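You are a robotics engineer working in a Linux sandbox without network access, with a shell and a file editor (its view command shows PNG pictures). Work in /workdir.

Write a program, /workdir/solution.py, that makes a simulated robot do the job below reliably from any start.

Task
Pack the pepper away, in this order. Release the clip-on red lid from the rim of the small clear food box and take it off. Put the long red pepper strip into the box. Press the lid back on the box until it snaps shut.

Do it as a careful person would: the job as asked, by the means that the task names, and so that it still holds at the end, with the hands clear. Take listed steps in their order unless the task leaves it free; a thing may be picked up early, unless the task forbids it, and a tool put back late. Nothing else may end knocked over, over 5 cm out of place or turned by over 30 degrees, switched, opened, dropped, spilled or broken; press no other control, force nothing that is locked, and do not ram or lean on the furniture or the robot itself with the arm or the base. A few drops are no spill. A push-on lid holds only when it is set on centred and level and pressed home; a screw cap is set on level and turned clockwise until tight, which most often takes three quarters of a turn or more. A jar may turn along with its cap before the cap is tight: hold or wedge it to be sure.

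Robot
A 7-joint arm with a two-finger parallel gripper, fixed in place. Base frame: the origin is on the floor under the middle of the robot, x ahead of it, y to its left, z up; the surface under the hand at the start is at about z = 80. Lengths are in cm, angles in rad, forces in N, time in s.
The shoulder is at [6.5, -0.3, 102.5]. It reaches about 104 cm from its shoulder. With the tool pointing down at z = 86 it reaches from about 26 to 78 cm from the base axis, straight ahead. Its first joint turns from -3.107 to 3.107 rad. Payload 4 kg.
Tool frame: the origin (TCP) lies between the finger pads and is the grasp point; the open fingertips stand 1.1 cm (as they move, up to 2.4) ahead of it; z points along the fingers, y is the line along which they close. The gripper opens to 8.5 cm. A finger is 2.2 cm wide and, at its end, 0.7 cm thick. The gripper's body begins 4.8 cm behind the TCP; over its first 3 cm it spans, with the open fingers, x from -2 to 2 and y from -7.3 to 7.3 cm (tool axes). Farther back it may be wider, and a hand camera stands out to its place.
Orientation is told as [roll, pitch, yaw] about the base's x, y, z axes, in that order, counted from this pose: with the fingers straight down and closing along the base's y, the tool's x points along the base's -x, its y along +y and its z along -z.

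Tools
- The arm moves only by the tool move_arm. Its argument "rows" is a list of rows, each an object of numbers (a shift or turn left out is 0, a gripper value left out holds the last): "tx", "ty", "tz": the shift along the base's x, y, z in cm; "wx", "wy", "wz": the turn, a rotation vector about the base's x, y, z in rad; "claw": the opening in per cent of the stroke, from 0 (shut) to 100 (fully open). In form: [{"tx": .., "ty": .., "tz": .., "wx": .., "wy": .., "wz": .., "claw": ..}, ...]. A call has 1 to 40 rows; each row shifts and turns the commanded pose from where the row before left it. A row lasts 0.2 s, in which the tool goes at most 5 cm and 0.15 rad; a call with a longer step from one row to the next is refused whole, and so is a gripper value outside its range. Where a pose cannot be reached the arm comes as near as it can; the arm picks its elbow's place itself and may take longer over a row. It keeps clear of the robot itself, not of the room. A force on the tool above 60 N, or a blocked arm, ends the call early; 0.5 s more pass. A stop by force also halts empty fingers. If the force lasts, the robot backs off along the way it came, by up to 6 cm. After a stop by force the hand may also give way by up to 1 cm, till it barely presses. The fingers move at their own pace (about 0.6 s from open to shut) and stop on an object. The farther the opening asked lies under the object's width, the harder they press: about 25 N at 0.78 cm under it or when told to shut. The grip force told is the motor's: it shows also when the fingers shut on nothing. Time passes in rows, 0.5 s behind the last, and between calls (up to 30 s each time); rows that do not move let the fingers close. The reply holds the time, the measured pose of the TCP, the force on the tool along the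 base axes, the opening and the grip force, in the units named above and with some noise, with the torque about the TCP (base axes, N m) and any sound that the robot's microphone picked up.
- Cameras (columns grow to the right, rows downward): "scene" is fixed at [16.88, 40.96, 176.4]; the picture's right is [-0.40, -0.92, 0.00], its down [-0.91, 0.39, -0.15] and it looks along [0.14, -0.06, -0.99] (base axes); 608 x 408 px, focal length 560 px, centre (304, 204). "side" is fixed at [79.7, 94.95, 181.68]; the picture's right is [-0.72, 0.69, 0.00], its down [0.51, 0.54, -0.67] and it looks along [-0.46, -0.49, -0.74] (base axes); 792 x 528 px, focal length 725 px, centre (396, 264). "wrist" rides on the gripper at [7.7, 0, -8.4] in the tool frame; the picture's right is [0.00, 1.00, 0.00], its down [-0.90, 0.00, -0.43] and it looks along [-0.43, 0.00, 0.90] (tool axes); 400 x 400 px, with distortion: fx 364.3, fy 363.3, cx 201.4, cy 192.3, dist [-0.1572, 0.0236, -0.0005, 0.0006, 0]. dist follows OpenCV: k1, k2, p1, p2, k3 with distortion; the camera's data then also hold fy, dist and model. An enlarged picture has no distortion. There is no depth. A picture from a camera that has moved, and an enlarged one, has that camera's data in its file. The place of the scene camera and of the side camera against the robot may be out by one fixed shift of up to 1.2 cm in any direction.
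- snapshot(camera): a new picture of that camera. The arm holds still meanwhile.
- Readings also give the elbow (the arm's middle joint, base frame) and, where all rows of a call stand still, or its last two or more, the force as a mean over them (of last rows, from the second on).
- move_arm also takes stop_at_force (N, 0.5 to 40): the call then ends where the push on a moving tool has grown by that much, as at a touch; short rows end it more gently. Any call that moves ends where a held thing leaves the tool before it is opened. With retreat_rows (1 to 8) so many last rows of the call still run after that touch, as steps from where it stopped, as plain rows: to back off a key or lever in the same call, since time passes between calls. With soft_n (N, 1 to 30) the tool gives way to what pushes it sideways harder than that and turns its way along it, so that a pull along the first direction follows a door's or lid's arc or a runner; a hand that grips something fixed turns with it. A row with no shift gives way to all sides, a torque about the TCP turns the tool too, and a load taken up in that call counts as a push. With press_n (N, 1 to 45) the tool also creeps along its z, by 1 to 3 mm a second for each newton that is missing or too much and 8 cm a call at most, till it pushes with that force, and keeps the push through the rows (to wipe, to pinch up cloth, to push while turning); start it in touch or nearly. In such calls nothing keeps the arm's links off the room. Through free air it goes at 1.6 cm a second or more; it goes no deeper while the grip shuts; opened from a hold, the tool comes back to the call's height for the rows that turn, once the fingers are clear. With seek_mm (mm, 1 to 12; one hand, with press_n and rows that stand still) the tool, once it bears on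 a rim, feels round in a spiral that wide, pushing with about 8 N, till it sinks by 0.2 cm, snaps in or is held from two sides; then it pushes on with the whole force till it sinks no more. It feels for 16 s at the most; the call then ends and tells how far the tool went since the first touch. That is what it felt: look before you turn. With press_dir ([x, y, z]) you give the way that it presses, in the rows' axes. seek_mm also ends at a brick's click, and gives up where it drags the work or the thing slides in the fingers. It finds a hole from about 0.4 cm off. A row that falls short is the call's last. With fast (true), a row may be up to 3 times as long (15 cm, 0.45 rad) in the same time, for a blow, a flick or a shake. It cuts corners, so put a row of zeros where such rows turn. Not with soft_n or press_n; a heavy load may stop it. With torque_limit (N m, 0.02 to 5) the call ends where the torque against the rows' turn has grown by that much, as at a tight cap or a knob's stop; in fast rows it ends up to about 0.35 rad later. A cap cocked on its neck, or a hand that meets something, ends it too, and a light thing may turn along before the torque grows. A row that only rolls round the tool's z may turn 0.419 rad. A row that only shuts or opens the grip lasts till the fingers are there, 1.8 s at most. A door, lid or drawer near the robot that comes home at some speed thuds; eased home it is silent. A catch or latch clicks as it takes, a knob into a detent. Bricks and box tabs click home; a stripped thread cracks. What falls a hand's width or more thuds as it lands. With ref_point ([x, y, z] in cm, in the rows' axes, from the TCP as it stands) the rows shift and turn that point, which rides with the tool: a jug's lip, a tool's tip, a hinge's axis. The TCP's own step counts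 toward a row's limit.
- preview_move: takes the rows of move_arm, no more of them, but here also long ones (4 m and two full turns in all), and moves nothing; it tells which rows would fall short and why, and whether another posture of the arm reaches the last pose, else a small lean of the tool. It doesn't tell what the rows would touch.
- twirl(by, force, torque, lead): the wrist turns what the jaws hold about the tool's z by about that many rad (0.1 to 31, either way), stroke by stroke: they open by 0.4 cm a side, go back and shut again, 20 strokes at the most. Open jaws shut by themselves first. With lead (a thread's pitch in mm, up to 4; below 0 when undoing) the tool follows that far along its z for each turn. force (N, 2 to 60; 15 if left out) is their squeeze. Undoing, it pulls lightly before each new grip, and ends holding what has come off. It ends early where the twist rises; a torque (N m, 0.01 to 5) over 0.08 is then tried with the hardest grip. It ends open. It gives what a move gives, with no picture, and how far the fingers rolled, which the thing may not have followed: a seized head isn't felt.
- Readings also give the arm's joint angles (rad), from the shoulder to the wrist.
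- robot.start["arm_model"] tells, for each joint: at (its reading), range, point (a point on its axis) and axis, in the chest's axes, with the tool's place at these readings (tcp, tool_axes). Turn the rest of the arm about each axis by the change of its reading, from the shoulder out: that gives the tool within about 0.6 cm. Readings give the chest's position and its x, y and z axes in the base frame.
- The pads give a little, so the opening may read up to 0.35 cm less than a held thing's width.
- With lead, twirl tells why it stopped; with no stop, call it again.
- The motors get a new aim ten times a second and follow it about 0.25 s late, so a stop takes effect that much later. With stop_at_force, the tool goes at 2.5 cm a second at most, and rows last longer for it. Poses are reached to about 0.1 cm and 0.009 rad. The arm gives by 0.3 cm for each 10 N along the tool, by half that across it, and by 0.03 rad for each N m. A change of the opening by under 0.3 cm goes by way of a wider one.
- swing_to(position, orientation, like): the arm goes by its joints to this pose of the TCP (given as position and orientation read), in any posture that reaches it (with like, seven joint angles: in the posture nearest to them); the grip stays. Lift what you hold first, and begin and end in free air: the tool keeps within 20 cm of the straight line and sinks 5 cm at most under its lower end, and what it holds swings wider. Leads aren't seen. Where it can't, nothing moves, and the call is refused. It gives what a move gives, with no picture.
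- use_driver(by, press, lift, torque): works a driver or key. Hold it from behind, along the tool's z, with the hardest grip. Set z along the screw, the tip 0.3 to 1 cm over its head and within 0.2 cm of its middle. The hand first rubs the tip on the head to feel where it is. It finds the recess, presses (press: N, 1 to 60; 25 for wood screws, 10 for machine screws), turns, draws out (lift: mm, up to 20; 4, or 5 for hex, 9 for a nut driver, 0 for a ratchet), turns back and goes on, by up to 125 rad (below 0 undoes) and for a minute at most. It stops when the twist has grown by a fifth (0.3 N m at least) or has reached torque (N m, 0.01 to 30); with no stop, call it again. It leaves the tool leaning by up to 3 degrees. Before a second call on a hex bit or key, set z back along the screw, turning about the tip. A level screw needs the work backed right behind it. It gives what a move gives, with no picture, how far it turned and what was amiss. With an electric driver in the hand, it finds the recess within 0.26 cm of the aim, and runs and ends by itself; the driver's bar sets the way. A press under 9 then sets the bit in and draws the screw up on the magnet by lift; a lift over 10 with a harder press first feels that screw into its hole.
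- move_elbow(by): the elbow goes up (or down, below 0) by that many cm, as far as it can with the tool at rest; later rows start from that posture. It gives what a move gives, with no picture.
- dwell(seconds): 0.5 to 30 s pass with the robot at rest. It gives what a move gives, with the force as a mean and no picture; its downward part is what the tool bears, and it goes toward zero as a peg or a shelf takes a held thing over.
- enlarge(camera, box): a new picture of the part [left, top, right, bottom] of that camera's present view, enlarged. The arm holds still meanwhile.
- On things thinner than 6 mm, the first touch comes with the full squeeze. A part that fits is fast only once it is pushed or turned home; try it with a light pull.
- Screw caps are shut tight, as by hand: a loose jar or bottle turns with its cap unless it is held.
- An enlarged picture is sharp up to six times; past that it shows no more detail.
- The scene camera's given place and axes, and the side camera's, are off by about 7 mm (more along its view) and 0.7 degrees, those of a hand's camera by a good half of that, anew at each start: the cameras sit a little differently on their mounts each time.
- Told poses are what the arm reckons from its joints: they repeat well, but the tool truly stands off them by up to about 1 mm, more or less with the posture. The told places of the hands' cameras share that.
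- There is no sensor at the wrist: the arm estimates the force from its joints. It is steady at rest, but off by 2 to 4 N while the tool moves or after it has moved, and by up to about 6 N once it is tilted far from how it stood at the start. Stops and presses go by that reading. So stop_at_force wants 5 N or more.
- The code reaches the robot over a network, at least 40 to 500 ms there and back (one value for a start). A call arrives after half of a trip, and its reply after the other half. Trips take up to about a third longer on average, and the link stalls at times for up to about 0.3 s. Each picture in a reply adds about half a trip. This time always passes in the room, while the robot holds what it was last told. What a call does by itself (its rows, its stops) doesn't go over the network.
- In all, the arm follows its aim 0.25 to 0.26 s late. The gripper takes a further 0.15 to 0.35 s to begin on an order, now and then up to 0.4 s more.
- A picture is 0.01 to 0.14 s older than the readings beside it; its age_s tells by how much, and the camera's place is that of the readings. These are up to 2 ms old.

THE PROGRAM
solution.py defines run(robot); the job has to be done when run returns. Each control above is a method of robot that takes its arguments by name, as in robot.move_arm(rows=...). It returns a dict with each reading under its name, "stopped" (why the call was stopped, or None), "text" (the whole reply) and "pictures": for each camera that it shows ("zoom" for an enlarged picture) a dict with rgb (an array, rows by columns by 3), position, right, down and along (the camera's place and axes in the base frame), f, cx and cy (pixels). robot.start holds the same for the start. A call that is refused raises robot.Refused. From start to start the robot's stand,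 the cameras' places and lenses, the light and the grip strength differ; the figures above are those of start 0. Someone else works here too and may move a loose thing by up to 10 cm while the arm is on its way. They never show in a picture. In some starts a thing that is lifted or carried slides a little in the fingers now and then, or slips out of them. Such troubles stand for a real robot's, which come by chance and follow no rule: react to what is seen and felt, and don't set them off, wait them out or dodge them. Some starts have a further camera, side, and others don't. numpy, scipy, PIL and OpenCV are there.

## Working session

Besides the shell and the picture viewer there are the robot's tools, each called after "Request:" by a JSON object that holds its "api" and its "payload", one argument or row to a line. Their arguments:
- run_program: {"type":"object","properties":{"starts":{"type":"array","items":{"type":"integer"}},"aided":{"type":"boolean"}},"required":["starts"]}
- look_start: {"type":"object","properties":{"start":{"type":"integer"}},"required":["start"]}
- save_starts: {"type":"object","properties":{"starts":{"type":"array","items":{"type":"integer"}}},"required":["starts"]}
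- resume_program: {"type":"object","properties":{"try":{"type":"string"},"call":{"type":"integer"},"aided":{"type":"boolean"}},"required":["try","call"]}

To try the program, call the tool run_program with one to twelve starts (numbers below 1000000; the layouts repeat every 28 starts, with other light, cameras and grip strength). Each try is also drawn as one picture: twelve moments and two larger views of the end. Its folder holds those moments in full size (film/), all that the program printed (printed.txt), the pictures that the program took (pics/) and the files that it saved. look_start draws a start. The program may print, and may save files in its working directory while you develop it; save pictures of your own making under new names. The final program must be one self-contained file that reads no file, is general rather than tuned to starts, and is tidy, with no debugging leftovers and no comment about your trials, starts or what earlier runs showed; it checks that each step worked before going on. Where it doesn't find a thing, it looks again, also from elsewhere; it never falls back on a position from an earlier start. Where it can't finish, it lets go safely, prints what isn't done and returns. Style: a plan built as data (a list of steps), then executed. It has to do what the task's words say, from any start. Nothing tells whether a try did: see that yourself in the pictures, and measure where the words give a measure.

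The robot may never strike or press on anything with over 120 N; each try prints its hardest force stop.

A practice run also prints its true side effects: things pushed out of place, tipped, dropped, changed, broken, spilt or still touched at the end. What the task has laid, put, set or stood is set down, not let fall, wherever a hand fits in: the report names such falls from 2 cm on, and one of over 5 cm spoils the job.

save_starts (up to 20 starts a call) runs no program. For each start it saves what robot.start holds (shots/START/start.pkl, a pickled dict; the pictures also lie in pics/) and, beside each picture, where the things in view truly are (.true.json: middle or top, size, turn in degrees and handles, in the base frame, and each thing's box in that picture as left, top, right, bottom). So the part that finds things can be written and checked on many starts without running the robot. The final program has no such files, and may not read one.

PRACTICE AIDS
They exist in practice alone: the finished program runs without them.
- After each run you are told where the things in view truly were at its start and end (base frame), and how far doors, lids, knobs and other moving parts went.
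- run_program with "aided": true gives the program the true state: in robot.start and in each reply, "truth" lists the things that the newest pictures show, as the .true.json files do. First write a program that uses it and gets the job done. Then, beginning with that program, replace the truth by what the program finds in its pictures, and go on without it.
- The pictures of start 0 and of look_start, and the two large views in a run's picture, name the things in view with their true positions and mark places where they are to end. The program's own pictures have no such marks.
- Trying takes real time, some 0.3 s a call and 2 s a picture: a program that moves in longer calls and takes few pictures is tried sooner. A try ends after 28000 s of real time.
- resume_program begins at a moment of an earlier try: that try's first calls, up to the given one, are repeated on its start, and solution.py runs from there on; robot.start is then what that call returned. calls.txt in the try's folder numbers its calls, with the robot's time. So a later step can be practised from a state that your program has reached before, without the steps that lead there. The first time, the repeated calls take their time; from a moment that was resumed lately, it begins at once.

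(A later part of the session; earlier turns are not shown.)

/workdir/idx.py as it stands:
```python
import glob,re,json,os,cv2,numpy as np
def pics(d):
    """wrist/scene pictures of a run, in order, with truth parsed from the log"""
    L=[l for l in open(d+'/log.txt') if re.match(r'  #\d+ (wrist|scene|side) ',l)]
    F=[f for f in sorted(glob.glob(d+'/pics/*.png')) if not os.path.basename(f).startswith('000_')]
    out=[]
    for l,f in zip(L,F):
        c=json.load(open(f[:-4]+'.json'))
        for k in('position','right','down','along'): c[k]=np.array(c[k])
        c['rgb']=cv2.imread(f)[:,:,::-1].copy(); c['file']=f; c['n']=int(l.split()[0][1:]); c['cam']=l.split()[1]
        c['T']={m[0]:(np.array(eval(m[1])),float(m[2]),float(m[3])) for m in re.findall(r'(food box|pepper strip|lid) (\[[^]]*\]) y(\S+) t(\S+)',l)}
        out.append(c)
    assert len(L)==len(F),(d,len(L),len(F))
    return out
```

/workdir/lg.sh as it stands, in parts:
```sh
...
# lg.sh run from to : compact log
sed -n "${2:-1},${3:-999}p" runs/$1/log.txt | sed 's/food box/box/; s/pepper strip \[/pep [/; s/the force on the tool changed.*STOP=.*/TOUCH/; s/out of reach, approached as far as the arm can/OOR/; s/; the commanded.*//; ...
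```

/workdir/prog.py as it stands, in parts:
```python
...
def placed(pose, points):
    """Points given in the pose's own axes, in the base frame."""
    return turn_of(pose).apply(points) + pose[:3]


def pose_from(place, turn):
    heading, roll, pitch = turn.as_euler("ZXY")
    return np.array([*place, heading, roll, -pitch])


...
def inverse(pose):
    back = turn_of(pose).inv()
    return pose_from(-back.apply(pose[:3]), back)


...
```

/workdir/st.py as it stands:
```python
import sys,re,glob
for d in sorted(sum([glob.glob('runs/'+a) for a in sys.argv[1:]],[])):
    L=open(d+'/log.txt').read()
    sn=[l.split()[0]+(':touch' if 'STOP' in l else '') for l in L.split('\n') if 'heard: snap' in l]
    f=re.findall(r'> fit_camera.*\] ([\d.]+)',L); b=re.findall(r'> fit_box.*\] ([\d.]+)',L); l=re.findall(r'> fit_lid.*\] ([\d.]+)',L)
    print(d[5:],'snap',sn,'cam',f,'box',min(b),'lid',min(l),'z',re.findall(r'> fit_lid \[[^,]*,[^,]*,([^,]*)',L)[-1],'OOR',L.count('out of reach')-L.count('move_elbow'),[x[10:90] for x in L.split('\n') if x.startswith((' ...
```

Request:
{"api": "run_program", "payload": {
  "starts": [112,113,114,115,116,117,118,119,120,121,122,123],
  "aided": true
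}}

```text
start 112: the program ran to its end; ended at 229 s after 107 calls; force stops 0; side effects: none; picture: runs/038_start112/film.png
truly, at the start (base frame, cm): food box middle [19.1, 50.2, 83.0], turned -45.0 degrees; pepper strip middle [50.9, 45.3, 81.2], turned -45.0 degrees; lid middle [19.1, 50.2, 85.9], turned -45.0 degrees
truly, at the end (base frame, cm): food box middle [18.3, 50.2, 83.0], turned -44.0 degrees; pepper strip middle [18.4, 50.2, 81.2], turned -45.0 degrees; lid middle [18.3, 50.2, 85.9], turned -44.0 degrees; minced chicken middle [34.1, 62.7, 82.0]; mince cup middle [36.9, 63.1, 83.8], turned -27.0 degrees; chicken morsel middle [34.3, 67.1, 82.1]; utensil drawer middle [31.6, 41.0, 70.2], slid to 0.0 (shut 0.0, open 33.0); starch cup middle [46.1, 72.4, 83.8], turned -54.0 degrees; chopping board middle [58.6, 44.7, 80.2], turned -45.0 degrees; carrot piece middle [59.4, 36.8, 81.8], turned -45.0 degrees
truly, parts that move: utensil drawer slides from 0 (shut) to 330 (open) mm: 0 at the start, 0 to 0 on the way, 0 at the end; cutlery drawer slides from 0 (shut) to 330 (open) mm: 0 at the start, 0 to 0 on the way, 0 at the end; gas can cover turns from 0 (shut) to 108 (open) degrees: -0 at the start, -0 to -0 on the way, -0 at the end; stove knob turns from 0 (shut) to 170 (open) degrees: 0 at the start, 0 to 0 on the way, 0 at the end; kitchen timer dial turns from 0 (shut) to 355 (open) degrees: 0 at the start, 0 to 0 on the way, 0 at the end; linen drawer slides from 0 (shut) to 330 (open) mm: 0 at the start, 0 to 0 on the way, 0 at the end

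start 113: the program ran to its end; ended at 199 s after 110 calls; force stops 0; side effects: none; picture: runs/038_start113/film.png
truly, at the start (base frame, cm): food box middle [22.6, 53.7, 83.0], turned -45.0 degrees; pepper strip middle [54.5, 48.9, 81.2], turned -45.0 degrees; lid middle [22.6, 53.7, 85.9], turned -45.0 degrees; utensil drawer middle [35.1, 44.5, 70.2], slid to 0.0 (shut 0.0, open 33.0); carrot piece middle [62.9, 40.4, 81.8], turned -45.0 degrees; chopping board middle [62.1, 48.2, 80.2], turned -45.0 degrees; minced chicken middle [37.6, 66.2, 82.0]; mince cup middle [40.5, 66.6, 83.8], turned -27.0 degrees
truly, at the end (base frame, cm): food box middle [21.9, 53.6, 83.0], turned -45.0 degrees; pepper strip middle [21.9, 53.5, 81.2], turned -44.0 degrees; lid middle [21.9, 53.6, 85.9], turned -45.0 degrees; minced chicken middle [37.6, 66.2, 82.0]; mince cup middle [40.5, 66.6, 83.8], turned -27.0 degrees; chicken morsel middle [37.8, 70.7, 82.1]; stove knob middle [30.6, 83.0, 84.0], turned to 0.0 degrees (shut 0.0, open 170.0); starch cup middle [49.6, 75.9, 83.8], turned -54.0 degrees; gas can lever middle [26.4, 88.3, 85.4], slid to 0.0 (shut 0.0, open 2.4); chopping board middle [62.1, 48.2, 80.2], turned -45.0 degrees; carrot piece middle [62.9, 40.4, 81.8], turned -45.0 degrees
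truly, parts that move: utensil drawer slides from 0 (shut) to 330 (open) mm: 0 at the start, 0 to 0 on the way, 0 at the end; stove knob turns from 0 (shut) to 170 (open) degrees: 0 at the start, 0 to 0 on the way, 0 at the end; gas can lever slides from 0 (shut) to 24 (open) mm: 0 at the start, 0 to 0 on the way, 0 at the end; gas can cover turns from 0 (shut) to 108 (open) degrees: -0 at the start, -0 to -0 on the way, -0 at the end; kitchen timer dial turns from 0 (shut) to 355 (open) degrees: 0 at the start, 0 to 0 on the way, 0 at the end

start 114: the program ran to its end; ended at 193 s after 108 calls; force stops 0; side effects: none; picture: runs/038_start114/film.png
truly, at the start (base frame, cm): food box middle [15.5, 53.7, 83.0], turned -45.0 degrees; pepper strip middle [47.4, 48.8, 81.2], turned -45.0 degrees; lid middle [15.5, 53.7, 85.9], turned -45.0 degrees
truly, at the end (base frame, cm): food box middle [14.7, 53.5, 83.0], turned -46.0 degrees; pepper strip middle [14.9, 53.3, 81.2], turned -46.0 degrees; lid middle [14.7, 53.5, 85.9], turned -46.0 degrees; minced chicken middle [30.5, 66.2, 82.0]; mince cup middle [33.4, 66.6, 83.8], turned -27.0 degrees; chicken morsel middle [30.8, 70.7, 82.1]; utensil drawer middle [28.1, 44.5, 70.2], slid to 0.0 (shut 0.0, open 33.0); stove knob middle [23.5, 83.0, 84.0], turned to 0.0 degrees (shut 0.0, open 170.0); starch cup middle [42.5, 75.9, 83.8], turned -54.0 degrees; chopping board middle [55.1, 48.2, 80.2], turned -45.0 degrees; carrot piece middle [55.8, 40.4, 81.8], turned -45.0 degrees
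truly, parts that move: stove knob turns from 0 (shut) to 170 (open) degrees: 0 at the start, 0 to 0 on the way, 0 at the end; utensil drawer slides from 0 (shut) to 330 (open) mm: 0 at the start, 0 to 0 on the way, 0 at the end; cutlery drawer slides from 0 (shut) to 330 (open) mm: 0 at the start, 0 to 0 on the way, 0 at the end; gas can cover turns from 0 (shut) to 108 (open) degrees: -0 at the start, -0 to -0 on the way, -0 at the end; kitchen timer dial turns from 0 (shut) to 355 (open) degrees: 0 at the start, 0 to 0 on the way, 0 at the end

start 115: the program ran to its end; ended at 442 s after 289 calls; force stops 0; side effects: none; picture: runs/038_start115/film.png
truly, at the start (base frame, cm): food box middle [44.0, 27.0, 83.0], turned -90.0 degrees; pepper strip middle [63.1, 1.0, 81.2], turned -90.0 degrees; lid middle [44.0, 27.0, 85.9], turned -90.0 degrees
truly, at the end (base frame, cm): food box middle [42.0, 27.2, 83.0], turned -89.0 degrees; pepper strip middle [41.9, 27.0, 81.2], turned -87.0 degrees; lid middle [42.0, 27.2, 85.9], turned -89.0 degrees; minced chicken middle [63.4, 25.2, 82.0]; mince cup middle [65.7, 23.4, 83.8], turned -72.0 degrees; chicken morsel middle [66.7, 28.2, 82.1]; stove knob middle [70.3, 42.0, 84.0], turned to 0.0 degrees (shut 0.0, open 170.0); starch cup middle [78.8, 23.6, 83.8], turned -99.0 degrees; gas can lever middle [71.1, 48.7, 85.4], slid to 0.0 (shut 0.0, open 2.4); chopping board middle [68.0, -4.9, 80.2], turned -90.0 degrees; carrot piece middle [63.0, -11.0, 81.8], turned -90.0 degrees
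truly, parts that move: stove knob turns from 0 (shut) to 170 (open) degrees: 0 at the start, 0 to 0 on the way, 0 at the end; gas can lever slides from 0 (shut) to 24 (open) mm: 0 at the start, 0 to 0 on the way, 0 at the end; utensil drawer slides from 0 (shut) to 330 (open) mm: 0 at the start, 0 to 0 on the way, 0 at the end; gas can cover turns from 0 (shut) to 108 (open) degrees: -0 at the start, -0 to -0 on the way, -0 at the end; kitchen timer dial turns from 0 (shut) to 355 (open) degrees: 0 at the start, 0 to 0 on the way, 0 at the end
Trying to set the lid on the box: stopped in row 6: the held thing left the tool; the commanded pose is now the measured one
Trying to set the lid on the box: it did not work
Trying to set the lid on the box: stopped in row 6: the held thing left the tool; the commanded pose is now the measured one
Trying to set the lid on the box: it did not work

start 116: the program ran to its end; ended at 214 s after 109 calls; force stops 0; side effects: none; picture: runs/038_start116/film.png
truly, at the start (base frame, cm): food box middle [19.1, 50.2, 83.0], turned -45.0 degrees; pepper strip middle [50.9, 45.3, 81.2], turned -45.0 degrees; lid middle [19.1, 50.2, 85.9], turned -45.0 degrees
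truly, at the end (base frame, cm): food box middle [18.3, 49.9, 83.0], turned -46.0 degrees; pepper strip middle [18.4, 49.8, 81.2], turned -45.0 degrees; lid middle [18.3, 49.9, 85.9], turned -46.0 degrees; minced chicken middle [34.1, 62.7, 82.0]; mince cup middle [36.9, 63.1, 83.8], turned -27.0 degrees; chicken morsel middle [34.3, 67.1, 82.1]; utensil drawer middle [31.6, 41.0, 70.2], slid to 0.0 (shut 0.0, open 33.0); stove knob middle [27.1, 79.4, 84.0], turned to 0.0 degrees (shut 0.0, open 170.0); starch cup middle [46.1, 72.4, 83.8], turned -54.0 degrees; gas can lever middle [22.9, 84.8, 85.4], slid to 0.0 (shut 0.0, open 2.4); chopping board middle [58.6, 44.7, 80.2], turned -45.0 degrees; carrot piece middle [59.4, 36.8, 81.8], turned -45.0 degrees
truly, parts that move: stove knob turns from 0 (shut) to 170 (open) degrees: 0 at the start, 0 to 0 on the way, 0 at the end; gas can lever slides from 0 (shut) to 24 (open) mm: 0 at the start, 0 to 0 on the way, 0 at the end; utensil drawer slides from 0 (shut) to 330 (open) mm: 0 at the start, 0 to 0 on the way, 0 at the end; gas can cover turns from 0 (shut) to 108 (open) degrees: -0 at the start, -0 to -0 on the way, -0 at the end; kitchen timer dial turns from 0 (shut) to 355 (open) degrees: 0 at the start, 0 to 0 on the way, 0 at the end

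start 117: the program ran to its end; ended at 202 s after 109 calls; force stops 0; side effects: none; picture: runs/038_start117/film.png
truly, at the start (base frame, cm): food box middle [22.6, 53.7, 83.0], turned -45.0 degrees; pepper strip middle [54.5, 48.9, 81.2], turned -45.0 degrees; kitchen timer dial middle [74.2, 21.2, 84.8], turned to 0.0 degrees (shut 0.0, open 355.0); carrot piece middle [62.9, 40.4, 81.8], turned -45.0 degrees; kitchen timer middle [74.2, 21.2, 81.7], turned -35.0 degrees
truly, at the end (base frame, cm): food box middle [21.8, 53.5, 83.0], turned -45.0 degrees; pepper strip middle [21.7, 53.3, 81.2], turned -44.0 degrees; lid middle [21.8, 53.5, 85.9], turned -46.0 degrees; minced chicken middle [37.6, 66.2, 82.0]; mince cup middle [40.5, 66.6, 83.8], turned -27.0 degrees; chicken morsel middle [37.8, 70.7, 82.1]; utensil drawer middle [35.1, 44.5, 70.2], slid to 0.0 (shut 0.0, open 33.0); stove knob middle [30.6, 83.0, 84.0], turned to 0.0 degrees (shut 0.0, open 170.0); starch cup middle [49.6, 75.9, 83.8], turned -54.0 degrees; gas can lever middle [26.4, 88.3, 85.4], slid to 0.0 (shut 0.0, open 2.4); chopping board middle [62.1, 48.2, 80.2], turned -45.0 degrees; carrot piece middle [62.9, 40.4, 81.8], turned -45.0 degrees
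truly, parts that move: kitchen timer dial turns from 0 (shut) to 355 (open) degrees: 0 at the start, 0 to 0 on the way, 0 at the end; stove knob turns from 0 (shut) to 170 (open) degrees: 0 at the start, 0 to 0 on the way, 0 at the end; utensil drawer slides from 0 (shut) to 330 (open) mm: 0 at the start, 0 to 0 on the way, 0 at the end; gas can lever slides from 0 (shut) to 24 (open) mm: 0 at the start, 0 to 0 on the way, 0 at the end; gas can cover turns from 0 (shut) to 108 (open) degrees: -0 at the start, -0 to -0 on the way, -0 at the end; linen drawer slides from 0 (shut) to 330 (open) mm: 0 at the start, 0 to 0 on the way, 0 at the end

start 118: the program ran to its end; ended at 194 s after 111 calls; force stops 0; side effects: none; picture: runs/038_start118/film.png
truly, at the start (base frame, cm): food box middle [15.5, 53.7, 83.0], turned -45.0 degrees; pepper strip middle [47.4, 48.8, 81.2], turned -45.0 degrees
truly, at the end (base frame, cm): food box middle [14.9, 53.7, 83.0], turned -44.0 degrees; pepper strip middle [14.9, 53.6, 81.2], turned -46.0 degrees; lid middle [14.9, 53.7, 85.9], turned -44.0 degrees; minced chicken middle [30.5, 66.2, 82.0]; mince cup middle [33.4, 66.6, 83.8], turned -27.0 degrees; chicken morsel middle [30.8, 70.7, 82.1]; utensil drawer middle [28.1, 44.5, 70.2], slid to 0.0 (shut 0.0, open 33.0); stove knob middle [23.5, 83.0, 84.0], turned to 0.0 degrees (shut 0.0, open 170.0); starch cup middle [42.5, 75.9, 83.8], turned -54.0 degrees; gas can lever middle [19.4, 88.3, 85.4], slid to 0.0 (shut 0.0, open 2.4); chopping board middle [55.1, 48.2, 80.2], turned -45.0 degrees; carrot piece middle [55.8, 40.4, 81.8], turned -45.0 degrees
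truly, parts that move: stove knob turns from 0 (shut) to 170 (open) degrees: 0 at the start, 0 to 0 on the way, 0 at the end; utensil drawer slides from 0 (shut) to 330 (open) mm: 0 at the start, 0 to 0 on the way, 0 at the end; gas can lever slides from 0 (shut) to 24 (open) mm: 0 at the start, 0 to 0 on the way, 0 at the end; gas can cover turns from 0 (shut) to 108 (open) degrees: -0 at the start, -0 to -0 on the way, -0 at the end; kitchen timer dial turns from 0 (shut) to 355 (open) degrees: 0 at the start, 0 to 0 on the way, 0 at the end; linen drawer slides from 0 (shut) to 330 (open) mm: 0 at the start, 0 to 0 on the way, 0 at the end

start 119: the program ran to its end; ended at 215 s after 108 calls; force stops 0; side effects: none; picture: runs/038_start119/film.png
truly, at the start (base frame, cm): food box middle [44.0, 27.0, 83.0], turned -90.0 degrees; pepper strip middle [63.1, 1.0, 81.2], turned -90.0 degrees; lid middle [44.0, 27.0, 85.9], turned -90.0 degrees; utensil drawer middle [46.3, 11.6, 70.2], slid to 0.0 (shut 0.0, open 33.0); minced chicken middle [63.4, 25.2, 82.0]; mince cup middle [65.7, 23.4, 83.8], turned -72.0 degrees
truly, at the end (base frame, cm): food box middle [43.2, 27.3, 83.0], turned -90.0 degrees; pepper strip middle [43.2, 27.1, 81.2], turned -89.0 degrees; lid middle [43.2, 27.3, 85.9], turned -90.0 degrees; minced chicken middle [63.4, 25.2, 82.0]; mince cup middle [65.7, 23.4, 83.8], turned -72.0 degrees; chicken morsel middle [66.7, 28.2, 82.1]; stove knob middle [70.3, 42.0, 84.0], turned to 0.0 degrees (shut 0.0, open 170.0); starch cup middle [78.8, 23.6, 83.8], turned -99.0 degrees; gas can lever middle [71.2, 48.7, 85.4], slid to 0.0 (shut 0.0, open 2.4); chopping board middle [68.0, -4.9, 80.2], turned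 -90.0 degrees; carrot piece middle [63.0, -11.0, 81.8], turned -90.0 degrees
truly, parts that move: utensil drawer slides from 0 (shut) to 330 (open) mm: 0 at the start, 0 to 0 on the way, 0 at the end; stove knob turns from 0 (shut) to 170 (open) degrees: 0 at the start, 0 to 0 on the way, 0 at the end; gas can lever slides from 0 (shut) to 24 (open) mm: 0 at the start, 0 to 0 on the way, 0 at the end; cutlery drawer slides from 0 (shut) to 330 (open) mm: 0 at the start, 0 to 0 on the way, 0 at the end; gas can cover turns from 0 (shut) to 108 (open) degrees: -0 at the start, -0 to -0 on the way, -0 at the end

start 120: the program ran to its end; ended at 189 s after 110 calls; force stops 0; side effects: none; picture: runs/038_start120/film.png
truly, at the start (base frame, cm): food box middle [19.1, 50.2, 83.0], turned -45.0 degrees; pepper strip middle [50.9, 45.3, 81.2], turned -45.0 degrees; lid middle [19.1, 50.2, 85.9], turned -45.0 degrees
truly, at the end (base frame, cm): food box middle [18.5, 50.2, 83.0], turned -45.0 degrees; pepper strip middle [18.7, 50.1, 81.2], turned -45.0 degrees; lid middle [18.5, 50.2, 85.9], turned -45.0 degrees; minced chicken middle [34.1, 62.7, 82.0]; mince cup middle [36.9, 63.1, 83.8], turned -27.0 degrees; chicken morsel middle [34.3, 67.1, 82.1]; stove knob middle [27.1, 79.4, 84.0], turned to 0.0 degrees (shut 0.0, open 170.0); starch cup middle [46.1, 72.4, 83.8], turned -54.0 degrees; gas can lever middle [22.9, 84.8, 85.4], slid to 0.0 (shut 0.0, open 2.4); chopping board middle [58.6, 44.7, 80.2], turned -45.0 degrees; carrot piece middle [59.4, 36.8, 81.8], turned -45.0 degrees
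truly, parts that move: utensil drawer slides from 0 (shut) to 330 (open) mm: 0 at the start, 0 to 0 on the way, 0 at the end; stove knob turns from 0 (shut) to 170 (open) degrees: 0 at the start, 0 to 0 on the way, 0 at the end; gas can lever slides from 0 (shut) to 24 (open) mm: 0 at the start, 0 to 0 on the way, 0 at the end; gas can cover turns from 0 (shut) to 108 (open) degrees: -0 at the start, -0 to -0 on the way, -0 at the end; kitchen timer dial turns from 0 (shut) to 355 (open) degrees: 0 at the start, 0 to 0 on the way, 0 at the end
REFUSED swing_to it found no way there; nothing moved

start 121: the program ran to its end; ended at 231 s after 108 calls; force stops 0; side effects: none; picture: runs/038_start121/film.png
truly, at the start (base frame, cm): food box middle [22.6, 53.7, 83.0], turned -45.0 degrees; pepper strip middle [54.5, 48.9, 81.2], turned -45.0 degrees; lid middle [22.6, 53.7, 85.9], turned -45.0 degrees
truly, at the end (base frame, cm): food box middle [21.9, 53.5, 83.0], turned -45.0 degrees; pepper strip middle [21.8, 53.4, 81.2], turned -44.0 degrees; lid middle [21.9, 53.5, 85.9], turned -45.0 degrees; minced chicken middle [37.6, 66.2, 82.0]; mince cup middle [40.5, 66.6, 83.8], turned -27.0 degrees; chicken morsel middle [37.8, 70.7, 82.1]; utensil drawer middle [35.1, 44.5, 70.2], slid to 0.0 (shut 0.0, open 33.0); stove knob middle [30.6, 83.0, 84.0], turned to 0.0 degrees (shut 0.0, open 170.0); starch cup middle [49.6, 75.9, 83.8], turned -54.0 degrees; gas can lever middle [26.4, 88.3, 85.4], slid to 0.0 (shut 0.0, open 2.4); chopping board middle [62.1, 48.2, 80.2], turned -45.0 degrees; carrot piece middle [62.9, 40.4, 81.8], turned -45.0 degrees
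truly, parts that move: utensil drawer slides from 0 (shut) to 330 (open) mm: 0 at the start, 0 to 0 on the way, 0 at the end; stove knob turns from 0 (shut) to 170 (open) degrees: 0 at the start, 0 to 0 on the way, 0 at the end; gas can lever slides from 0 (shut) to 24 (open) mm: 0 at the start, 0 to 0 on the way, 0 at the end; gas can cover turns from 0 (shut) to 108 (open) degrees: -0 at the start, -0 to -0 on the way, -0 at the end; cutlery drawer slides from 0 (shut) to 330 (open) mm: 0 at the start, 0 to 0 on the way, 0 at the end; kitchen timer dial turns from 0 (shut) to 355 (open) degrees: 0 at the start, 0 to 0 on the way, 0 at the end; linen drawer slides from 0 (shut) to 330 (open) mm: 0 at the start, 0 to 0 on the way, 0 at the end
REFUSED swing_to it found no way there; nothing moved

start 122: the program ran to its end; ended at 300 s after 140 calls; force stops 0; side effects: none; picture: runs/038_start122/film.png
truly, at the start (base frame, cm): food box middle [15.5, 53.7, 83.0], turned -45.0 degrees; pepper strip middle [47.4, 48.8, 81.2], turned -45.0 degrees; lid middle [15.5, 53.7, 85.9], turned -45.0 degrees
truly, at the end (base frame, cm): food box middle [14.5, 53.6, 83.0], turned -46.0 degrees; pepper strip middle [14.6, 53.5, 81.2], turned -48.0 degrees; lid middle [14.5, 53.6, 85.9], turned -46.0 degrees; minced chicken middle [30.5, 66.2, 82.0]; mince cup middle [33.4, 66.6, 83.8], turned -27.0 degrees; chicken morsel middle [30.8, 70.7, 82.1]; utensil drawer middle [28.1, 44.5, 70.2], slid to 0.0 (shut 0.0, open 33.0); stove knob middle [23.5, 83.0, 84.0], turned to 0.0 degrees (shut 0.0, open 170.0); starch cup middle [42.5, 75.9, 83.8], turned -54.0 degrees; gas can lever middle [19.4, 88.3, 85.4], slid to 0.0 (shut 0.0, open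 2.4); chopping board middle [55.1, 48.2, 80.2], turned -45.0 degrees; carrot piece middle [55.8, 40.4, 81.8], turned -45.0 degrees
truly, parts that move: utensil drawer slides from 0 (shut) to 330 (open) mm: 0 at the start, 0 to 0 on the way, 0 at the end; stove knob turns from 0 (shut) to 170 (open) degrees: 0 at the start, 0 to 0 on the way, 0 at the end; gas can lever slides from 0 (shut) to 24 (open) mm: 0 at the start, 0 to 0 on the way, 0 at the end; cutlery drawer slides from 0 (shut) to 330 (open) mm: 0 at the start, 0 to 0 on the way, 0 at the end; gas can cover turns from 0 (shut) to 108 (open) degrees: -0 at the start, -0 to -0 on the way, -0 at the end; kitchen timer dial turns from 0 (shut) to 355 (open) degrees: 0 at the start, 0 to 0 on the way, 0 at the end
Trying to set the lid on the box: the lid catches on its way onto the rim

start 123: the program ran to its end; ended at 243 s after 112 calls; force stops 0; side effects: none; picture: runs/038_start123/film.png
truly, at the start (base frame, cm): food box middle [44.0, 27.0, 83.0], turned -90.0 degrees; pepper strip middle [63.1, 1.0, 81.2], turned -90.0 degrees; lid middle [44.0, 27.0, 85.9], turned -90.0 degrees
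truly, at the end (base frame, cm): food box middle [43.4, 27.4, 83.0], turned -90.0 degrees; pepper strip middle [43.1, 27.3, 81.2], turned -88.0 degrees; lid middle [43.4, 27.4, 85.9], turned -90.0 degrees; minced chicken middle [63.4, 25.2, 82.0]; mince cup middle [65.7, 23.4, 83.8], turned -72.0 degrees; chicken morsel middle [66.7, 28.2, 82.1]; utensil drawer middle [46.3, 11.6, 70.2], slid to 0.0 (shut 0.0, open 33.0); stove knob middle [70.3, 42.0, 84.0], turned to 0.0 degrees (shut 0.0, open 170.0); starch cup middle [78.8, 23.6, 83.8], turned -99.0 degrees; gas can lever middle [71.2, 48.7, 85.4], slid to 0.0 (shut 0.0, open 2.4); chopping board middle [68.0, -4.9, 80.2], turned -90.0 degrees; carrot piece middle [63.0, -11.0, 81.8], turned -90.0 degrees
truly, parts that move: stove knob turns from 0 (shut) to 170 (open) degrees: 0 at the start, 0 to 0 on the way, 0 at the end; gas can lever slides from 0 (shut) to 24 (open) mm: 0 at the start, 0 to 0 on the way, 0 at the end; utensil drawer slides from 0 (shut) to 330 (open) mm: 0 at the start, 0 to 0 on the way, 0 at the end; gas can cover turns from 0 (shut) to 108 (open) degrees: -0 at the start, -0 to -0 on the way, -0 at the end; cutlery drawer slides from 0 (shut) to 330 (open) mm: 0 at the start, 0 to 0 on the way, 0 at the end; kitchen timer dial turns from 0 (shut) to 355 (open) degrees: 0 at the start, 0 to 0 on the way, 0 at the end
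```

```bash
cd /workdir && python3 st.py '038*'; awk '/== set the lid/{f=1} f' runs/038_start115/log.txt | sed 's/food box/box/; s/| pepper strip [^|]*//; s/the force on the tool changed.*STOP=.*/TOUCH/; s/; the commanded.*//; s/, /,/g; s/ j\[[^]]*\]//; s/ t=[0-9]*//' | cut -c1-130 | head -75
```

```text
038_start112 snap ['#103'] cam ['0.89'] box 0.43 lid 0.94 z  85.84 OOR 0 []
038_start113 snap ['#106'] cam ['0.91'] box 0.40 lid 0.99 z  85.87 OOR 0 []
038_start114 snap ['#104'] cam ['0.95'] box 0.46 lid 0.98 z  85.85 OOR 0 []
038_start115 snap ['#285'] cam ['0.96'] box 0.22 lid 0.98 z  85.88 OOR 0 ['set the lid on the box: stopped in row 6: the held thing left the tool; the comm', 'set the lid on the box: it did not work', 'set the lid on the box: stopped in row 6: the held thing left the tool; the comm', 'set the lid on the box: it did not work']
038_start116 snap ['#105'] cam ['0.88'] box 0.36 lid 0.94 z  85.83 OOR 0 []
038_start117 snap ['#105'] cam ['0.95'] box 0.32 lid 1.00 z  85.87 OOR 0 []
038_start118 snap ['#107'] cam ['0.98'] box 0.45 lid 1.00 z  85.86 OOR 0 []
038_start119 snap ['#104'] cam ['0.89'] box 0.42 lid 0.94 z  85.89 OOR 0 []
038_start120 snap ['#105'] cam ['0.95'] box 0.47 lid 0.98 z  85.86 OOR 0 []
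038_start121 snap ['#103'] cam ['0.95'] box 0.46 lid 0.98 z  85.87 OOR 0 []
038_start122 snap ['#136'] cam ['0.95'] box 0.44 lid 0.97 z  85.85 OOR 0 ['set the lid on the box: the lid catches on its way onto the rim']
038_start123 snap ['#108'] cam ['0.96'] box 0.44 lid 0.98 z  85.86 OOR 0 []
    == set the lid on the box
  #81 n7 p[41.0,-5.93,93.55] o[0.0,0.0,-1.58] F[1,-2,-1] w5.83/0.0  
  #82 n3 p[40.95,-5.95,87.85] o[0.0,0.0,-1.58] F[0,-1,-2] w5.83/0.0  
  #83 wrist box [44.2,27.2,83.0] y-90.0 t0 | lid [41.1,4.7,81.8] y-90.0 t0
  #84 n13 p[41.0,-5.99,82.39] o[0.0,-0.01,-1.58] F[1,-1,2] w5.83/0.0  
  #85 n4 p[40.97,-4.49,82.39] o[0.0,0.0,-1.58] F[0,-2,-1] w5.83/0.0  
  #86 n3 p[40.97,-4.5,82.39] o[0.0,0.0,-1.58] F[1,-2,-2] w5.0/44.5  
  #87 wrist box [44.2,27.2,83.0] y-90.0 t0 | lid [41.1,4.7,81.8] y-91.0 t0
    > seen_hold [9.15,-0.05,-0.45,-0.01,-0.0,-0.0]
  #88 n7 p[40.93,-4.51,84.82] o[0.0,0.0,-1.58] F[0,-2,-4] w5.0/44.7  
  #89 wrist box [44.2,27.2,83.0] y-90.0 t0 | lid [41.0,4.7,84.3] y-91.0 t0
    > seen_hold [9.2,-0.03,-0.52,-0.01,-0.0,-0.02]
  #90 n6 p[40.95,-4.51,90.63] o[-0.0,0.12,-1.58] F[1,-2,-2] w0.0/33.0 stopped in row 6: the held thing left the tool
Trying to set the lid on the box: stopped in row 6: the held thing left the tool
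  #91 n3 p[40.94,-4.51,90.63] o[-0.0,0.12,-1.58] F[1,-1,-2] w1.01/0.0  
  #92 n5 p[40.97,-5.86,90.46] o[-0.0,0.12,-1.58] F[0,-1,-2] w1.01/0.1  
  #93 n4 p[40.91,-5.86,93.64] o[0.0,0.12,-1.58] F[1,-1,-2] w1.01/0.0  
    > surveyed True
    > unclipped True
  #94 n6 p[41.03,1.33,98.76] o[-0.0,0.44,-1.58] F[-1,-1,-1] w8.51/0.1  
  #95 wrist box [44.2,27.2,83.0] y-90.0 t0 | lid [41.1,5.0,81.8] y-90.0 t0
    > fit_lid [41.1,4.98,81.77,1.56,-0.01,0.0] 1.00
    > lid_is_off True
  #96 n9 p[44.26,23.93,100.0] o[0.0,0.45,-1.56] F[1,-2,-2] w8.51/0.1  
  #97 move_elbow p[44.24,23.91,100.01] o[0.01,0.45,-1.56] F[1,-1,-2] w8.51/0.0 out of reach,approached as far as the arm can: row 
  #98 wrist box [44.2,27.2,83.0] y-90.0 t0 | lid [41.1,5.0,81.8] y-90.0 t0
    > fit_box [44.23,27.22,86.1,1.57,0.0,0.0] 0.68
    > pepper_is_in True
  #99 n9 p[41.08,1.61,96.33] o[-0.0,0.44,-1.58] F[0,2,0] w8.51/0.0  
  #100 wrist box [44.2,27.2,83.0] y-90.0 t0 | lid [41.1,5.0,81.8] y-90.0 t0
    > fit_lid [41.1,4.96,81.82,1.57,-0.0,0.0] 1.00
    > lid_is_on False
    == set the lid on the box
  #101 n7 p[41.13,-5.6,93.66] o[-0.0,-0.0,-1.58] F[0,0,0] w5.83/0.1  
  #102 n4 p[40.97,-5.63,87.8] o[0.0,0.0,-1.57] F[1,-2,0] w5.83/0.1  
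  #103 wrist box [44.2,27.2,83.0] y-90.0 t0 | lid [41.1,5.0,81.8] y-90.0 t0
  #104 n13 p[41.1,-5.64,82.38] o[0.0,0.0,-1.58] F[0,-2,0] w5.83/0.2  
  #105 n4 p[41.03,-4.23,82.36] o[0.0,0.0,-1.58] F[0,-3,0] w5.83/0.1  
  #106 n3 p[41.09,-4.17,82.35] o[-0.0,0.0,-1.58] F[0,-1,0] w5.0/45.4  
  #107 wrist box [44.2,27.2,83.0] y-90.0 t0 | lid [41.1,5.0,81.8] y-90.0 t0
    > seen_hold [9.16,0.02,-0.39,0.0,-0.0,-0.0]
  #108 n7 p[41.05,-4.2,84.78] o[-0.0,-0.0,-1.58] F[0,0,-3] w5.0/44.5  
  #109 wrist box [44.2,27.2,83.0] y-90.0 t0 | lid [41.1,5.0,84.3] y-90.0 t0
    > seen_hold [9.2,0.02,-0.43,-0.0,-0.0,-0.01]
  #110 n6 p[41.05,-4.16,90.58] o[0.0,0.13,-1.58] F[1,-2,-3] w5.0/44.9  
  #111 wrist box [44.2,27.2,83.0] y-90.0 t0 | lid [41.1,5.0,91.2] y-90.0 t7
    > seen_hold [9.15,0.01,-0.4,-0.0,-0.0,-0.01]
  #112 n13 p[44.27,18.01,90.54] o[-0.0,0.12,-1.57] F[1,-1,-2] w5.0/45.0  
  #113 wrist box [44.2,27.2,83.0] y-90.0 t0 | lid [44.3,27.3,90.7] y-90.0 t4
    > seen_hold [9.21,-0.0,-0.74,-0.0,-0.0,-0.04]
  #114 n3 p[44.17,18.1,90.57] o[0.0,0.16,-1.58] F[2,0,-1] w5.0/44.3  
  #115 wrist box [44.2,27.2,83.0] y-90.0 t0 | lid [44.2,27.3,91.2] y-90.0 t7
    > seen_hold [9.25,-0.03,-0.91,-0.0,-0.0,-0.07]
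  #116 n3 p[44.17,17.94,90.36] o[0.0,0.19,-1.58] F[2,-2,-1] w5.0/44.5  
  #117 wrist box [44.2,27.2,83.0] y-90.0 t0 | lid [44.2,27.2,91.2] y-90.0 t8
    > seen_hold [9.27,-0.0,-1.03,-0.0,-0.0,-0.09]
  #118 n5 p[44.91,17.91,90.43] o[-0.25,0.08,-1.59] F[0,-1,-3] w5.0/44.7  
  #119 wrist box [44.2,27.2,83.0] y-90.0 t0 | lid [44.8,27.2,90.3] y-90.0 t14
    > seen_hold [9.28,-0.01,-1.09,-0.01,-0.0,-0.1]
  #120 n3 p[45.0,17.93,90.29] o[-0.26,0.1,-1.59] F[0,-2,-2] w5.0/44.7  
  #121 wrist box [44.2,27.2,83.0] y-90.0 t0 | lid [45.0,27.2,90.3] y-90.0 t15
    > seen_hold [9.3,-0.0,-1.24,-0.0,-0.0,-0.13]
  #122 n3 p[44.91,17.85,90.16] o[-0.26,0.12,-1.6] F[1,-4,-4] w5.0/44.9  
  #123 wrist box [44.2,27.2,83.0] y-90.0 t0 | lid [45.0,27.1,90.4] y-91.0 t15
    > seen_hold [9.29,-0.0,-1.32,-0.0,-0.0,-0.14]
  #124 n32 p[43.45,17.82,86.6] o[-0.0,0.13,-1.57] F[2,-1,-1] w5.0/44.4  
  #125 n16 p[43.5,17.77,86.24] o[-0.01,0.13,-1.57] F[0,-1,0] w5.0/44.6 stopped in row 9: TOUCH
  #126 n3 p[43.5,17.78,86.24] o[-0.01,0.13,-1.57] F[0,-1,-2] w6.08/0.0  
  #127 n5 p[43.45,16.45,86.08] o[-0.01,0.13,-1.57] F[1,-1,-1] w6.08/0.1  
  #128 n7 p[43.43,16.45,93.58] o[-0.0,0.13,-1.57] F[-1,-2,-1] w6.08/0.0  
  #129 n6 p[43.54,23.8,100.51] o[-0.0,0.44,-1.58] F[0,-1,-1] w8.51/0.0  
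  #130 wrist box [43.4,27.2,83.0] y-90.0 t0 | lid [43.4,27.0,86.5] y-90.0 t4
    > fit_lid [43.43,27.11,86.39,1.58,-0.01,0.07] 1.00
    > lid_is_on False
Trying to set the lid on the box: it did not work
```

```bash
cd /workdir && awk '/> pepper_is_in True/{f=1} f||/fit_box/' runs/038_start122/log.txt | sed 's/food box/box/; s/| pepper strip [^|]*//; s/the force on the tool changed.*STOP=.*/TOUCH/; s/; the commanded.*//; s/, /,/g; s/ j\[[^]]*\]//; s/ t=[0-9]*//' | cut -c1-130 | head -60
```

```text
    > fit_box [15.11,54.11,86.1,2.33,0.0,0.0] 0.62
    > fit_box [15.02,54.15,86.1,2.33,0.0,0.0] 0.44
    > fit_box [15.12,54.1,86.1,2.33,0.0,0.0] 0.62
    > pepper_is_in True
  #74 n10 p[29.78,32.37,96.33] o[0.0,0.44,-0.81] F[1,1,-2] w8.53/0.1  
  #75 wrist box [15.2,54.0,83.0] y-46.0 t0 | lid [27.5,34.8,81.8] y-46.0 t0
    > fit_lid [27.49,34.78,81.78,2.33,-0.01,0.01] 1.00
    > lid_is_on False
    == set the lid on the box
  #76 n7 p[34.82,27.08,93.66] o[0.0,0.0,-0.81] F[2,1,0] w5.84/0.1  
  #77 n4 p[34.7,27.13,87.8] o[-0.0,0.0,-0.8] F[1,1,0] w5.84/0.1  
  #78 wrist box [15.2,54.0,83.0] y-46.0 t0 | lid [27.5,34.8,81.8] y-46.0 t0
  #79 n13 p[34.85,27.11,82.32] o[-0.0,-0.0,-0.81] F[2,1,0] w5.84/0.0  
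  #80 n4 p[33.83,28.16,82.35] o[-0.0,-0.0,-0.81] F[1,0,0] w5.84/0.1  
  #81 n3 p[33.83,28.15,82.36] o[-0.0,-0.0,-0.81] F[1,0,0] w5.0/23.9  
  #82 wrist box [15.2,54.0,83.0] y-46.0 t0 | lid [27.5,34.8,81.8] y-46.0 t0
    > seen_hold [9.3,0.02,-0.39,-0.01,-0.01,0.0]
  #83 n7 p[33.85,28.17,84.89] o[-0.0,-0.0,-0.81] F[1,0,0] w5.0/24.9  
  #84 wrist box [15.2,54.0,83.0] y-46.0 t0 | lid [27.5,34.8,84.3] y-46.0 t0
    > seen_hold [9.31,-0.0,-0.38,-0.01,-0.01,0.01]
  #85 n6 p[33.8,28.1,90.52] o[0.0,0.12,-0.81] F[2,0,0] w5.0/24.3  
  #86 wrist box [15.2,54.0,83.0] y-46.0 t0 | lid [27.4,34.7,91.2] y-46.0 t7
    > seen_hold [9.34,0.0,-0.36,-0.01,-0.01,0.0]
  #87 n14 p[21.37,47.47,90.53] o[0.0,0.12,-0.81] F[0,1,-2] w5.0/25.0  
  #88 wrist box [15.2,54.0,83.0] y-46.0 t0 | lid [15.1,54.1,91.1] y-46.0 t7
    > seen_hold [9.3,0.01,-0.36,-0.01,-0.01,0.0]
  #89 n5 p[22.04,47.91,90.52] o[-0.25,-0.0,-0.82] F[1,1,-1] w5.0/24.8  
  #90 wrist box [15.2,54.0,83.0] y-46.0 t0 | lid [15.6,54.5,90.0] y-47.0 t14
    > seen_hold [9.31,0.07,-0.35,-0.01,-0.01,0.01]
  #91 n32 p[22.07,48.1,88.71] o[-0.25,-0.0,-0.81] F[1,1,-1] w5.0/25.0 stopped in row 11: TOUCH
  #92 dwell p[21.93,48.03,88.74] o[-0.25,-0.0,-0.81] F[1,1,-1] w5.0/24.6  
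Trying to set the lid on the box: the lid catches on its way onto the rim
  #93 n5 p[21.97,48.03,92.09] o[-0.25,-0.0,-0.81] F[1,1,-2] w5.0/24.4  
  #94 n5 p[21.97,48.03,92.11] o[0.0,0.0,-0.81] F[2,2,-1] w5.0/24.5  
  #95 n14 p[33.78,28.16,92.03] o[0.0,-0.0,-0.81] F[0,0,0] w5.0/24.9  
  #96 n34 p[33.85,28.16,82.37] o[0.0,-0.0,-0.81] F[1,0,1] w5.0/24.8 stopped in row 34: TOUCH
  #97 n3 p[33.86,28.17,82.37] o[0.0,-0.0,-0.81] F[1,0,1] w6.0/0.0  
  #98 n5 p[34.78,27.14,82.36] o[0.0,-0.0,-0.81] F[1,1,0] w6.0/0.0  
  #99 n10 p[34.78,27.2,93.62] o[0.0,-0.0,-0.81] F[0,-1,-1] w6.0/0.0  
    > surveyed True
    > unclipped True
  #100 n13 p[17.97,52.05,104.39] o[-0.0,0.44,-0.82] F[1,0,-2] w8.48/0.0  
  #101 wrist box [15.1,54.1,83.0] y-46.0 t0 | lid [27.5,34.8,81.8] y-46.0 t0
  #102 n14 p[15.11,51.22,115.02] o[0.0,0.44,-1.74] F[0,0,-1] w8.48/0.1  
  #103 wrist box [15.1,54.1,83.0] y-46.0 t0 | lid [27.5,34.8,81.8] y-46.0 t0
  #104 n14 p[28.99,33.11,104.46] o[0.0,0.45,-0.82] F[0,2,0] w8.48/0.0  
  #105 wrist box [15.1,54.1,83.0] y-46.0 t0 | lid [27.5,34.8,81.8] y-46.0 t0
    > fit_lid [27.53,34.72,81.55,2.32,-0.02,0.01] 0.97
    > lid_is_off True
  #106 n9 p[17.33,51.71,100.1] o[-0.0,0.44,-0.81] F[1,0,-1] w8.48/0.0  
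  #107 wrist box [15.1,54.1,83.0] y-46.0 t0 | lid [27.5,34.8,81.8] y-46.0 t0
    > fit_box [15.07,54.13,86.1,2.33,0.0,0.0] 0.63
    > pepper_is_in True
  #108 n10 p[29.84,32.27,96.35] o[0.0,0.45,-0.82] F[1,1,-1] w8.48/0.0  
  #109 wrist box [15.1,54.1,83.0] y-46.0 t0 | lid [27.5,34.8,81.8] y-46.0 t0
    > fit_lid [27.5,34.8,81.78,2.32,-0.0,0.0] 1.00
    > lid_is_on False
    == set the lid on the box
  #110 n7 p[34.81,27.11,93.64] o[-0.0,0.0,-0.82] F[1,1,0] w5.8/0.0  
  #111 n4 p[34.61,27.04,87.85] o[0.0,-0.01,-0.81] F[0,-1,0] w5.8/0.0  
```

```bash
cd /workdir && awk '/it did not work/{f=1} f' runs/038_start115/log.txt | grep -E "wrist|>|Trying|==|TOUCH|STOP" | sed 's/food box/box/; s/| pepper strip [^|]*//; s/the force on the tool changed.*STOP=.*/TOUCH/; s/; the commanded.*//; s/, /,/g; s/ j\[[^]]*\]//; s/ t=[0-9]*//' | grep -vE "surveyed|unclipped|pepper_is" | cut -c1-110 | sed -n '1,12p;58,96p'
```

```text
Trying to set the lid on the box: it did not work
  #132 wrist box [43.4,27.2,83.0] y-90.0 t0 | lid [43.4,27.0,86.5] y-90.0 t4
    > fit_lid [43.41,27.05,86.38,1.58,-0.0,0.07] 1.00
  #133 wrist box [43.4,27.2,83.0] y-90.0 t0 | lid [43.4,27.0,86.5] y-90.0 t4
    > fit_box [39.32,29.01,86.1,1.67,0.0,0.0] 0.22
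    > lid_is_off False
    == take the lid off
  #135 wrist box [43.4,27.2,83.0] y-90.0 t0 | lid [43.4,27.0,86.5] y-90.0 t4
    > free_place [43.56,4.55,81.8,1.58,0.0,-0.0]
  #137 wrist box [43.4,27.2,83.0] y-90.0 t0 | lid [43.4,27.0,86.5] y-90.0 t4
    > fit_lid [43.43,27.05,86.4,1.58,-0.0,0.07] 1.00
  #140 wrist box [43.4,27.2,83.0] y-90.0 t0 | lid [43.4,27.0,86.5] y-90.0 t4
  #197 wrist box [43.4,27.2,83.0] y-90.0 t0 | lid [43.6,4.7,81.8] y-90.0 t0
    > seen_hold [9.11,-0.02,-0.35,-0.0,-0.0,-0.0]
  #199 wrist box [43.4,27.2,83.0] y-90.0 t0 | lid [43.6,4.8,84.4] y-90.0 t0
    > seen_hold [9.18,-0.02,-0.43,-0.0,-0.0,-0.01]
  #201 wrist box [43.4,27.2,83.0] y-90.0 t0 | lid [43.6,4.8,91.1] y-89.0 t7
    > seen_hold [9.2,-0.02,-0.37,-0.0,-0.0,-0.01]
  #203 wrist box [43.4,27.2,83.0] y-90.0 t0 | lid [43.4,27.3,90.7] y-90.0 t4
    > seen_hold [9.17,-0.04,-0.71,-0.0,-0.0,-0.04]
  #205 wrist box [43.4,27.2,83.0] y-90.0 t0 | lid [43.5,27.1,91.1] y-90.0 t6
    > seen_hold [9.26,-0.01,-0.96,-0.0,-0.0,-0.08]
  #207 wrist box [43.4,27.2,83.0] y-90.0 t0 | lid [43.4,27.0,91.3] y-90.0 t9
    > seen_hold [9.32,-0.01,-1.07,-0.0,-0.0,-0.11]
  #209 wrist box [43.4,27.2,83.0] y-90.0 t0 | lid [44.1,27.0,90.4] y-91.0 t14
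    > seen_hold [9.3,-0.02,-1.22,-0.01,-0.0,-0.13]
  #211 wrist box [43.4,27.2,83.0] y-90.0 t0 | lid [44.2,27.0,90.5] y-91.0 t15
    > seen_hold [9.33,-0.05,-1.31,-0.01,-0.0,-0.15]
  #213 n15 p[42.7,17.72,86.2] o[-0.0,0.14,-1.56] F[2,0,0] w5.0/44.5 stopped in row 8: TOUCH
  #218 wrist box [42.7,27.2,83.0] y-90.0 t0 | lid [42.6,27.0,86.5] y-90.0 t4
    > fit_lid [42.62,27.0,86.38,1.58,-0.04,0.06] 1.00
    > lid_is_on False
Trying to set the lid on the box: it did not work
  #220 wrist box [42.7,27.2,83.0] y-90.0 t0 | lid [42.6,27.0,86.5] y-90.0 t4
    > fit_lid [42.64,27.01,86.37,1.58,-0.03,0.06] 1.00
  #221 wrist box [42.7,27.2,83.0] y-90.0 t0 | lid [42.6,27.0,86.5] y-90.0 t4
    > fit_box [38.64,28.8,86.1,1.68,0.0,0.0] 0.22
    > lid_is_off False
    == take the lid off
  #223 wrist box [42.7,27.2,83.0] y-90.0 t0 | lid [42.6,27.0,86.5] y-90.0 t4
    > free_place [42.76,4.51,81.8,1.58,0.0,-0.0]
  #225 wrist box [42.7,27.2,83.0] y-90.0 t0 | lid [42.6,27.0,86.5] y-90.0 t4
    > fit_lid [42.63,27.01,86.39,1.58,-0.03,0.05] 1.00
  #228 wrist box [42.7,27.2,83.0] y-90.0 t0 | lid [42.6,27.0,86.5] y-90.0 t4
  #232 wrist box [42.7,27.2,83.0] y-90.0 t0 | lid [42.6,27.0,86.5] y-90.0 t4
    > seen_hold [9.17,0.06,-0.4,0.01,0.0,-0.0]
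  #234 wrist box [42.7,27.1,83.0] y-90.0 t0 | lid [42.7,27.0,89.0] y-90.0 t4
    > seen_hold [9.23,0.08,-0.52,0.01,-0.0,-0.02]
  #236 wrist box [42.7,27.1,83.0] y-90.0 t0 | lid [42.6,27.0,91.2] y-90.0 t7
    > seen_hold [9.23,0.08,-0.5,0.01,-0.0,-0.02]
  #238 wrist box [42.7,27.1,83.0] y-90.0 t0 | lid [42.7,4.5,91.1] y-90.0 t7
```

```bash
cd /workdir && cat > t_hold.py <<'E'
import sys,re,glob,pickle,numpy as np
from idx import pics
from prog import *
out=[]
for d in sorted(sum([glob.glob('runs/'+a) for a in sys.argv[1:]],[])):
    L=open(d+'/log.txt').read().split('\n')
    try: P={p['n']:p for p in pics(d)}
    except AssertionError: continue
    err=[l for l in L if '> fit_camera' in l]
    if not err: continue
    err=np.array(eval(re.search(r'\[.*\]',err[-1])[0]))
    seq=[];hand=None;fresh=False
    for i,l in enumerate(L):
        m=re.search(r' p(\[[^]]*\]) o(\[[^]]*\]).* w([\d.]+)/([\d.]+)',l)
        if m:
            if float(m[4])<2 or float(m[3])<4: fresh=True
            hand=(eval(m[1]),eval(m[2]))
        if '> seen_hold' in l and 'wrist' in L[i-1]:
            n=int(L[i-1].split()[0][1:]); p=P[n]
            if 'lid' not in p['T']: continue
            if fresh: seq=[]; out.append((d,seq)); fresh=False
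            seq.append(dict(n=n,pic=p,hand=hand,seen=np.array(eval(re.search(r'\[.*\]',l)[0]))))
res=[]
for d,seq in out:
    rows=[]
    for s in seq:
        H=pose_from(s['hand'][0],Rotation.from_euler('xyz',s['hand'][1])*Rotation.from_euler('z',math.pi))
        s['H']=H; s['true']=placed(inverse(H),s['pic']['T']['lid'][0])
        rows.append((s['true'][2]-seq[0]['true'][2],s['seen'][2]-seq[0]['seen'][2],s['seen'][5]))
    rows=np.array(rows)
    if np.abs(rows[:,:2]).max()>0.3:
        print(d[5:],'#%d'%seq[0]['n'],' '.join('%.1f/%.1f'%(r[0],r[1]) for r in rows[1:]))
print(len(out))
E
python3 t_hold.py '030*' '031*' '034*' '038*'
```

```text
030_start22 #85 0.1/-0.0 -0.0/0.0 -0.6/-0.6 -0.6/-0.6 -0.6/-0.6
030_start23 #36 -0.0/0.0 -0.1/0.0 -0.4/-0.2 -0.5/-0.3 -0.4/-0.3
030_start23 #86 -1.2/-1.3 -1.3/-1.3 -1.2/-1.3 -2.4/-2.4 -2.4/-2.4 -2.4/-2.5
030_start26 #38 -0.1/-0.0 -0.1/-0.0 -0.5/-0.4 -0.5/-0.3 -0.4/-0.3
031_start11 #37 -0.0/0.0 -0.4/-0.3 -0.4/-0.3 -0.4/-0.3 -0.3/-0.3
031_start4 #37 -0.0/0.0 -0.1/0.0 -1.2/-1.1 -1.3/-1.2 -1.3/-1.2
031_start5 #122 0.0/-0.2 0.0/-0.3 -0.0/-0.3 -0.0/-0.3 0.0/-0.4 -0.0/-0.5
031_start6 #36 -0.0/0.0 0.0/0.1 -0.3/-0.2 -0.3/-0.2 -0.3/-0.2
031_start7 #38 -0.0/0.0 0.0/-0.0 -0.5/-0.4 -0.4/-0.5 -0.3/-0.5
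034_start102 #85 -1.0/-1.2 -1.2/-1.1 -1.1/-1.1 -1.2/-1.1 -1.2/-1.1
034_start104 #36 -0.1/0.1 -0.1/0.0 -0.2/0.0 -0.6/-0.5 -0.7/-0.5
034_start104 #85 0.0/0.1 0.1/0.0 0.1/0.1 -0.2/-0.3 -0.2/-0.3
034_start105 #38 -0.0/0.1 -0.0/0.1 -0.5/-0.3 -0.5/-0.4 -1.1/-0.9 -1.0/-0.9
034_start108 #82 0.0/0.0 0.1/0.0 -0.4/-0.4 -0.5/-0.5 -0.4/-0.4
038_start114 #82 0.0/-0.0 -0.6/-0.6 -0.5/-0.6 -0.5/-0.6 -0.5/-0.6
038_start115 #35 -0.1/-0.1 -0.1/-0.2 -0.0/-0.3 -0.1/-0.4 -0.1/-0.3 -0.1/-0.4
038_start115 #107 0.1/-0.0 -0.0/-0.0 -0.4/-0.3 -0.3/-0.5 -0.4/-0.6 -0.4/-0.7 -0.4/-0.8 -0.3/-0.9
038_start115 #144 0.0/-0.1 -0.0/-0.2 0.1/-0.2 -0.0/-0.3 -0.0/-0.3 0.0/-0.5 0.0/-0.4
038_start115 #197 0.1/-0.1 -0.0/-0.0 -0.4/-0.4 -0.4/-0.6 -0.3/-0.7 -0.4/-0.9 -0.4/-1.0
038_start115 #258 -0.0/-0.2 0.0/-0.2 -0.0/-0.2 0.1/-0.2 -0.2/-0.4 -0.2/-0.6 -0.2/-0.7
038_start118 #85 0.0/0.0 0.1/0.0 -0.4/-0.4 -0.3/-0.4 -0.4/-0.4
038_start120 #83 -1.3/-1.3 -1.2/-1.3 -1.2/-1.4 -1.2/-1.3 -1.2/-1.3
038_start123 #36 -0.0/0.0 -0.1/0.0 -0.6/-0.5 -0.5/-0.5 -0.6/-0.5
038_start123 #86 0.0/-0.0 0.0/0.0 -0.3/-0.3 -0.3/-0.3 -0.3/-0.3
122
```

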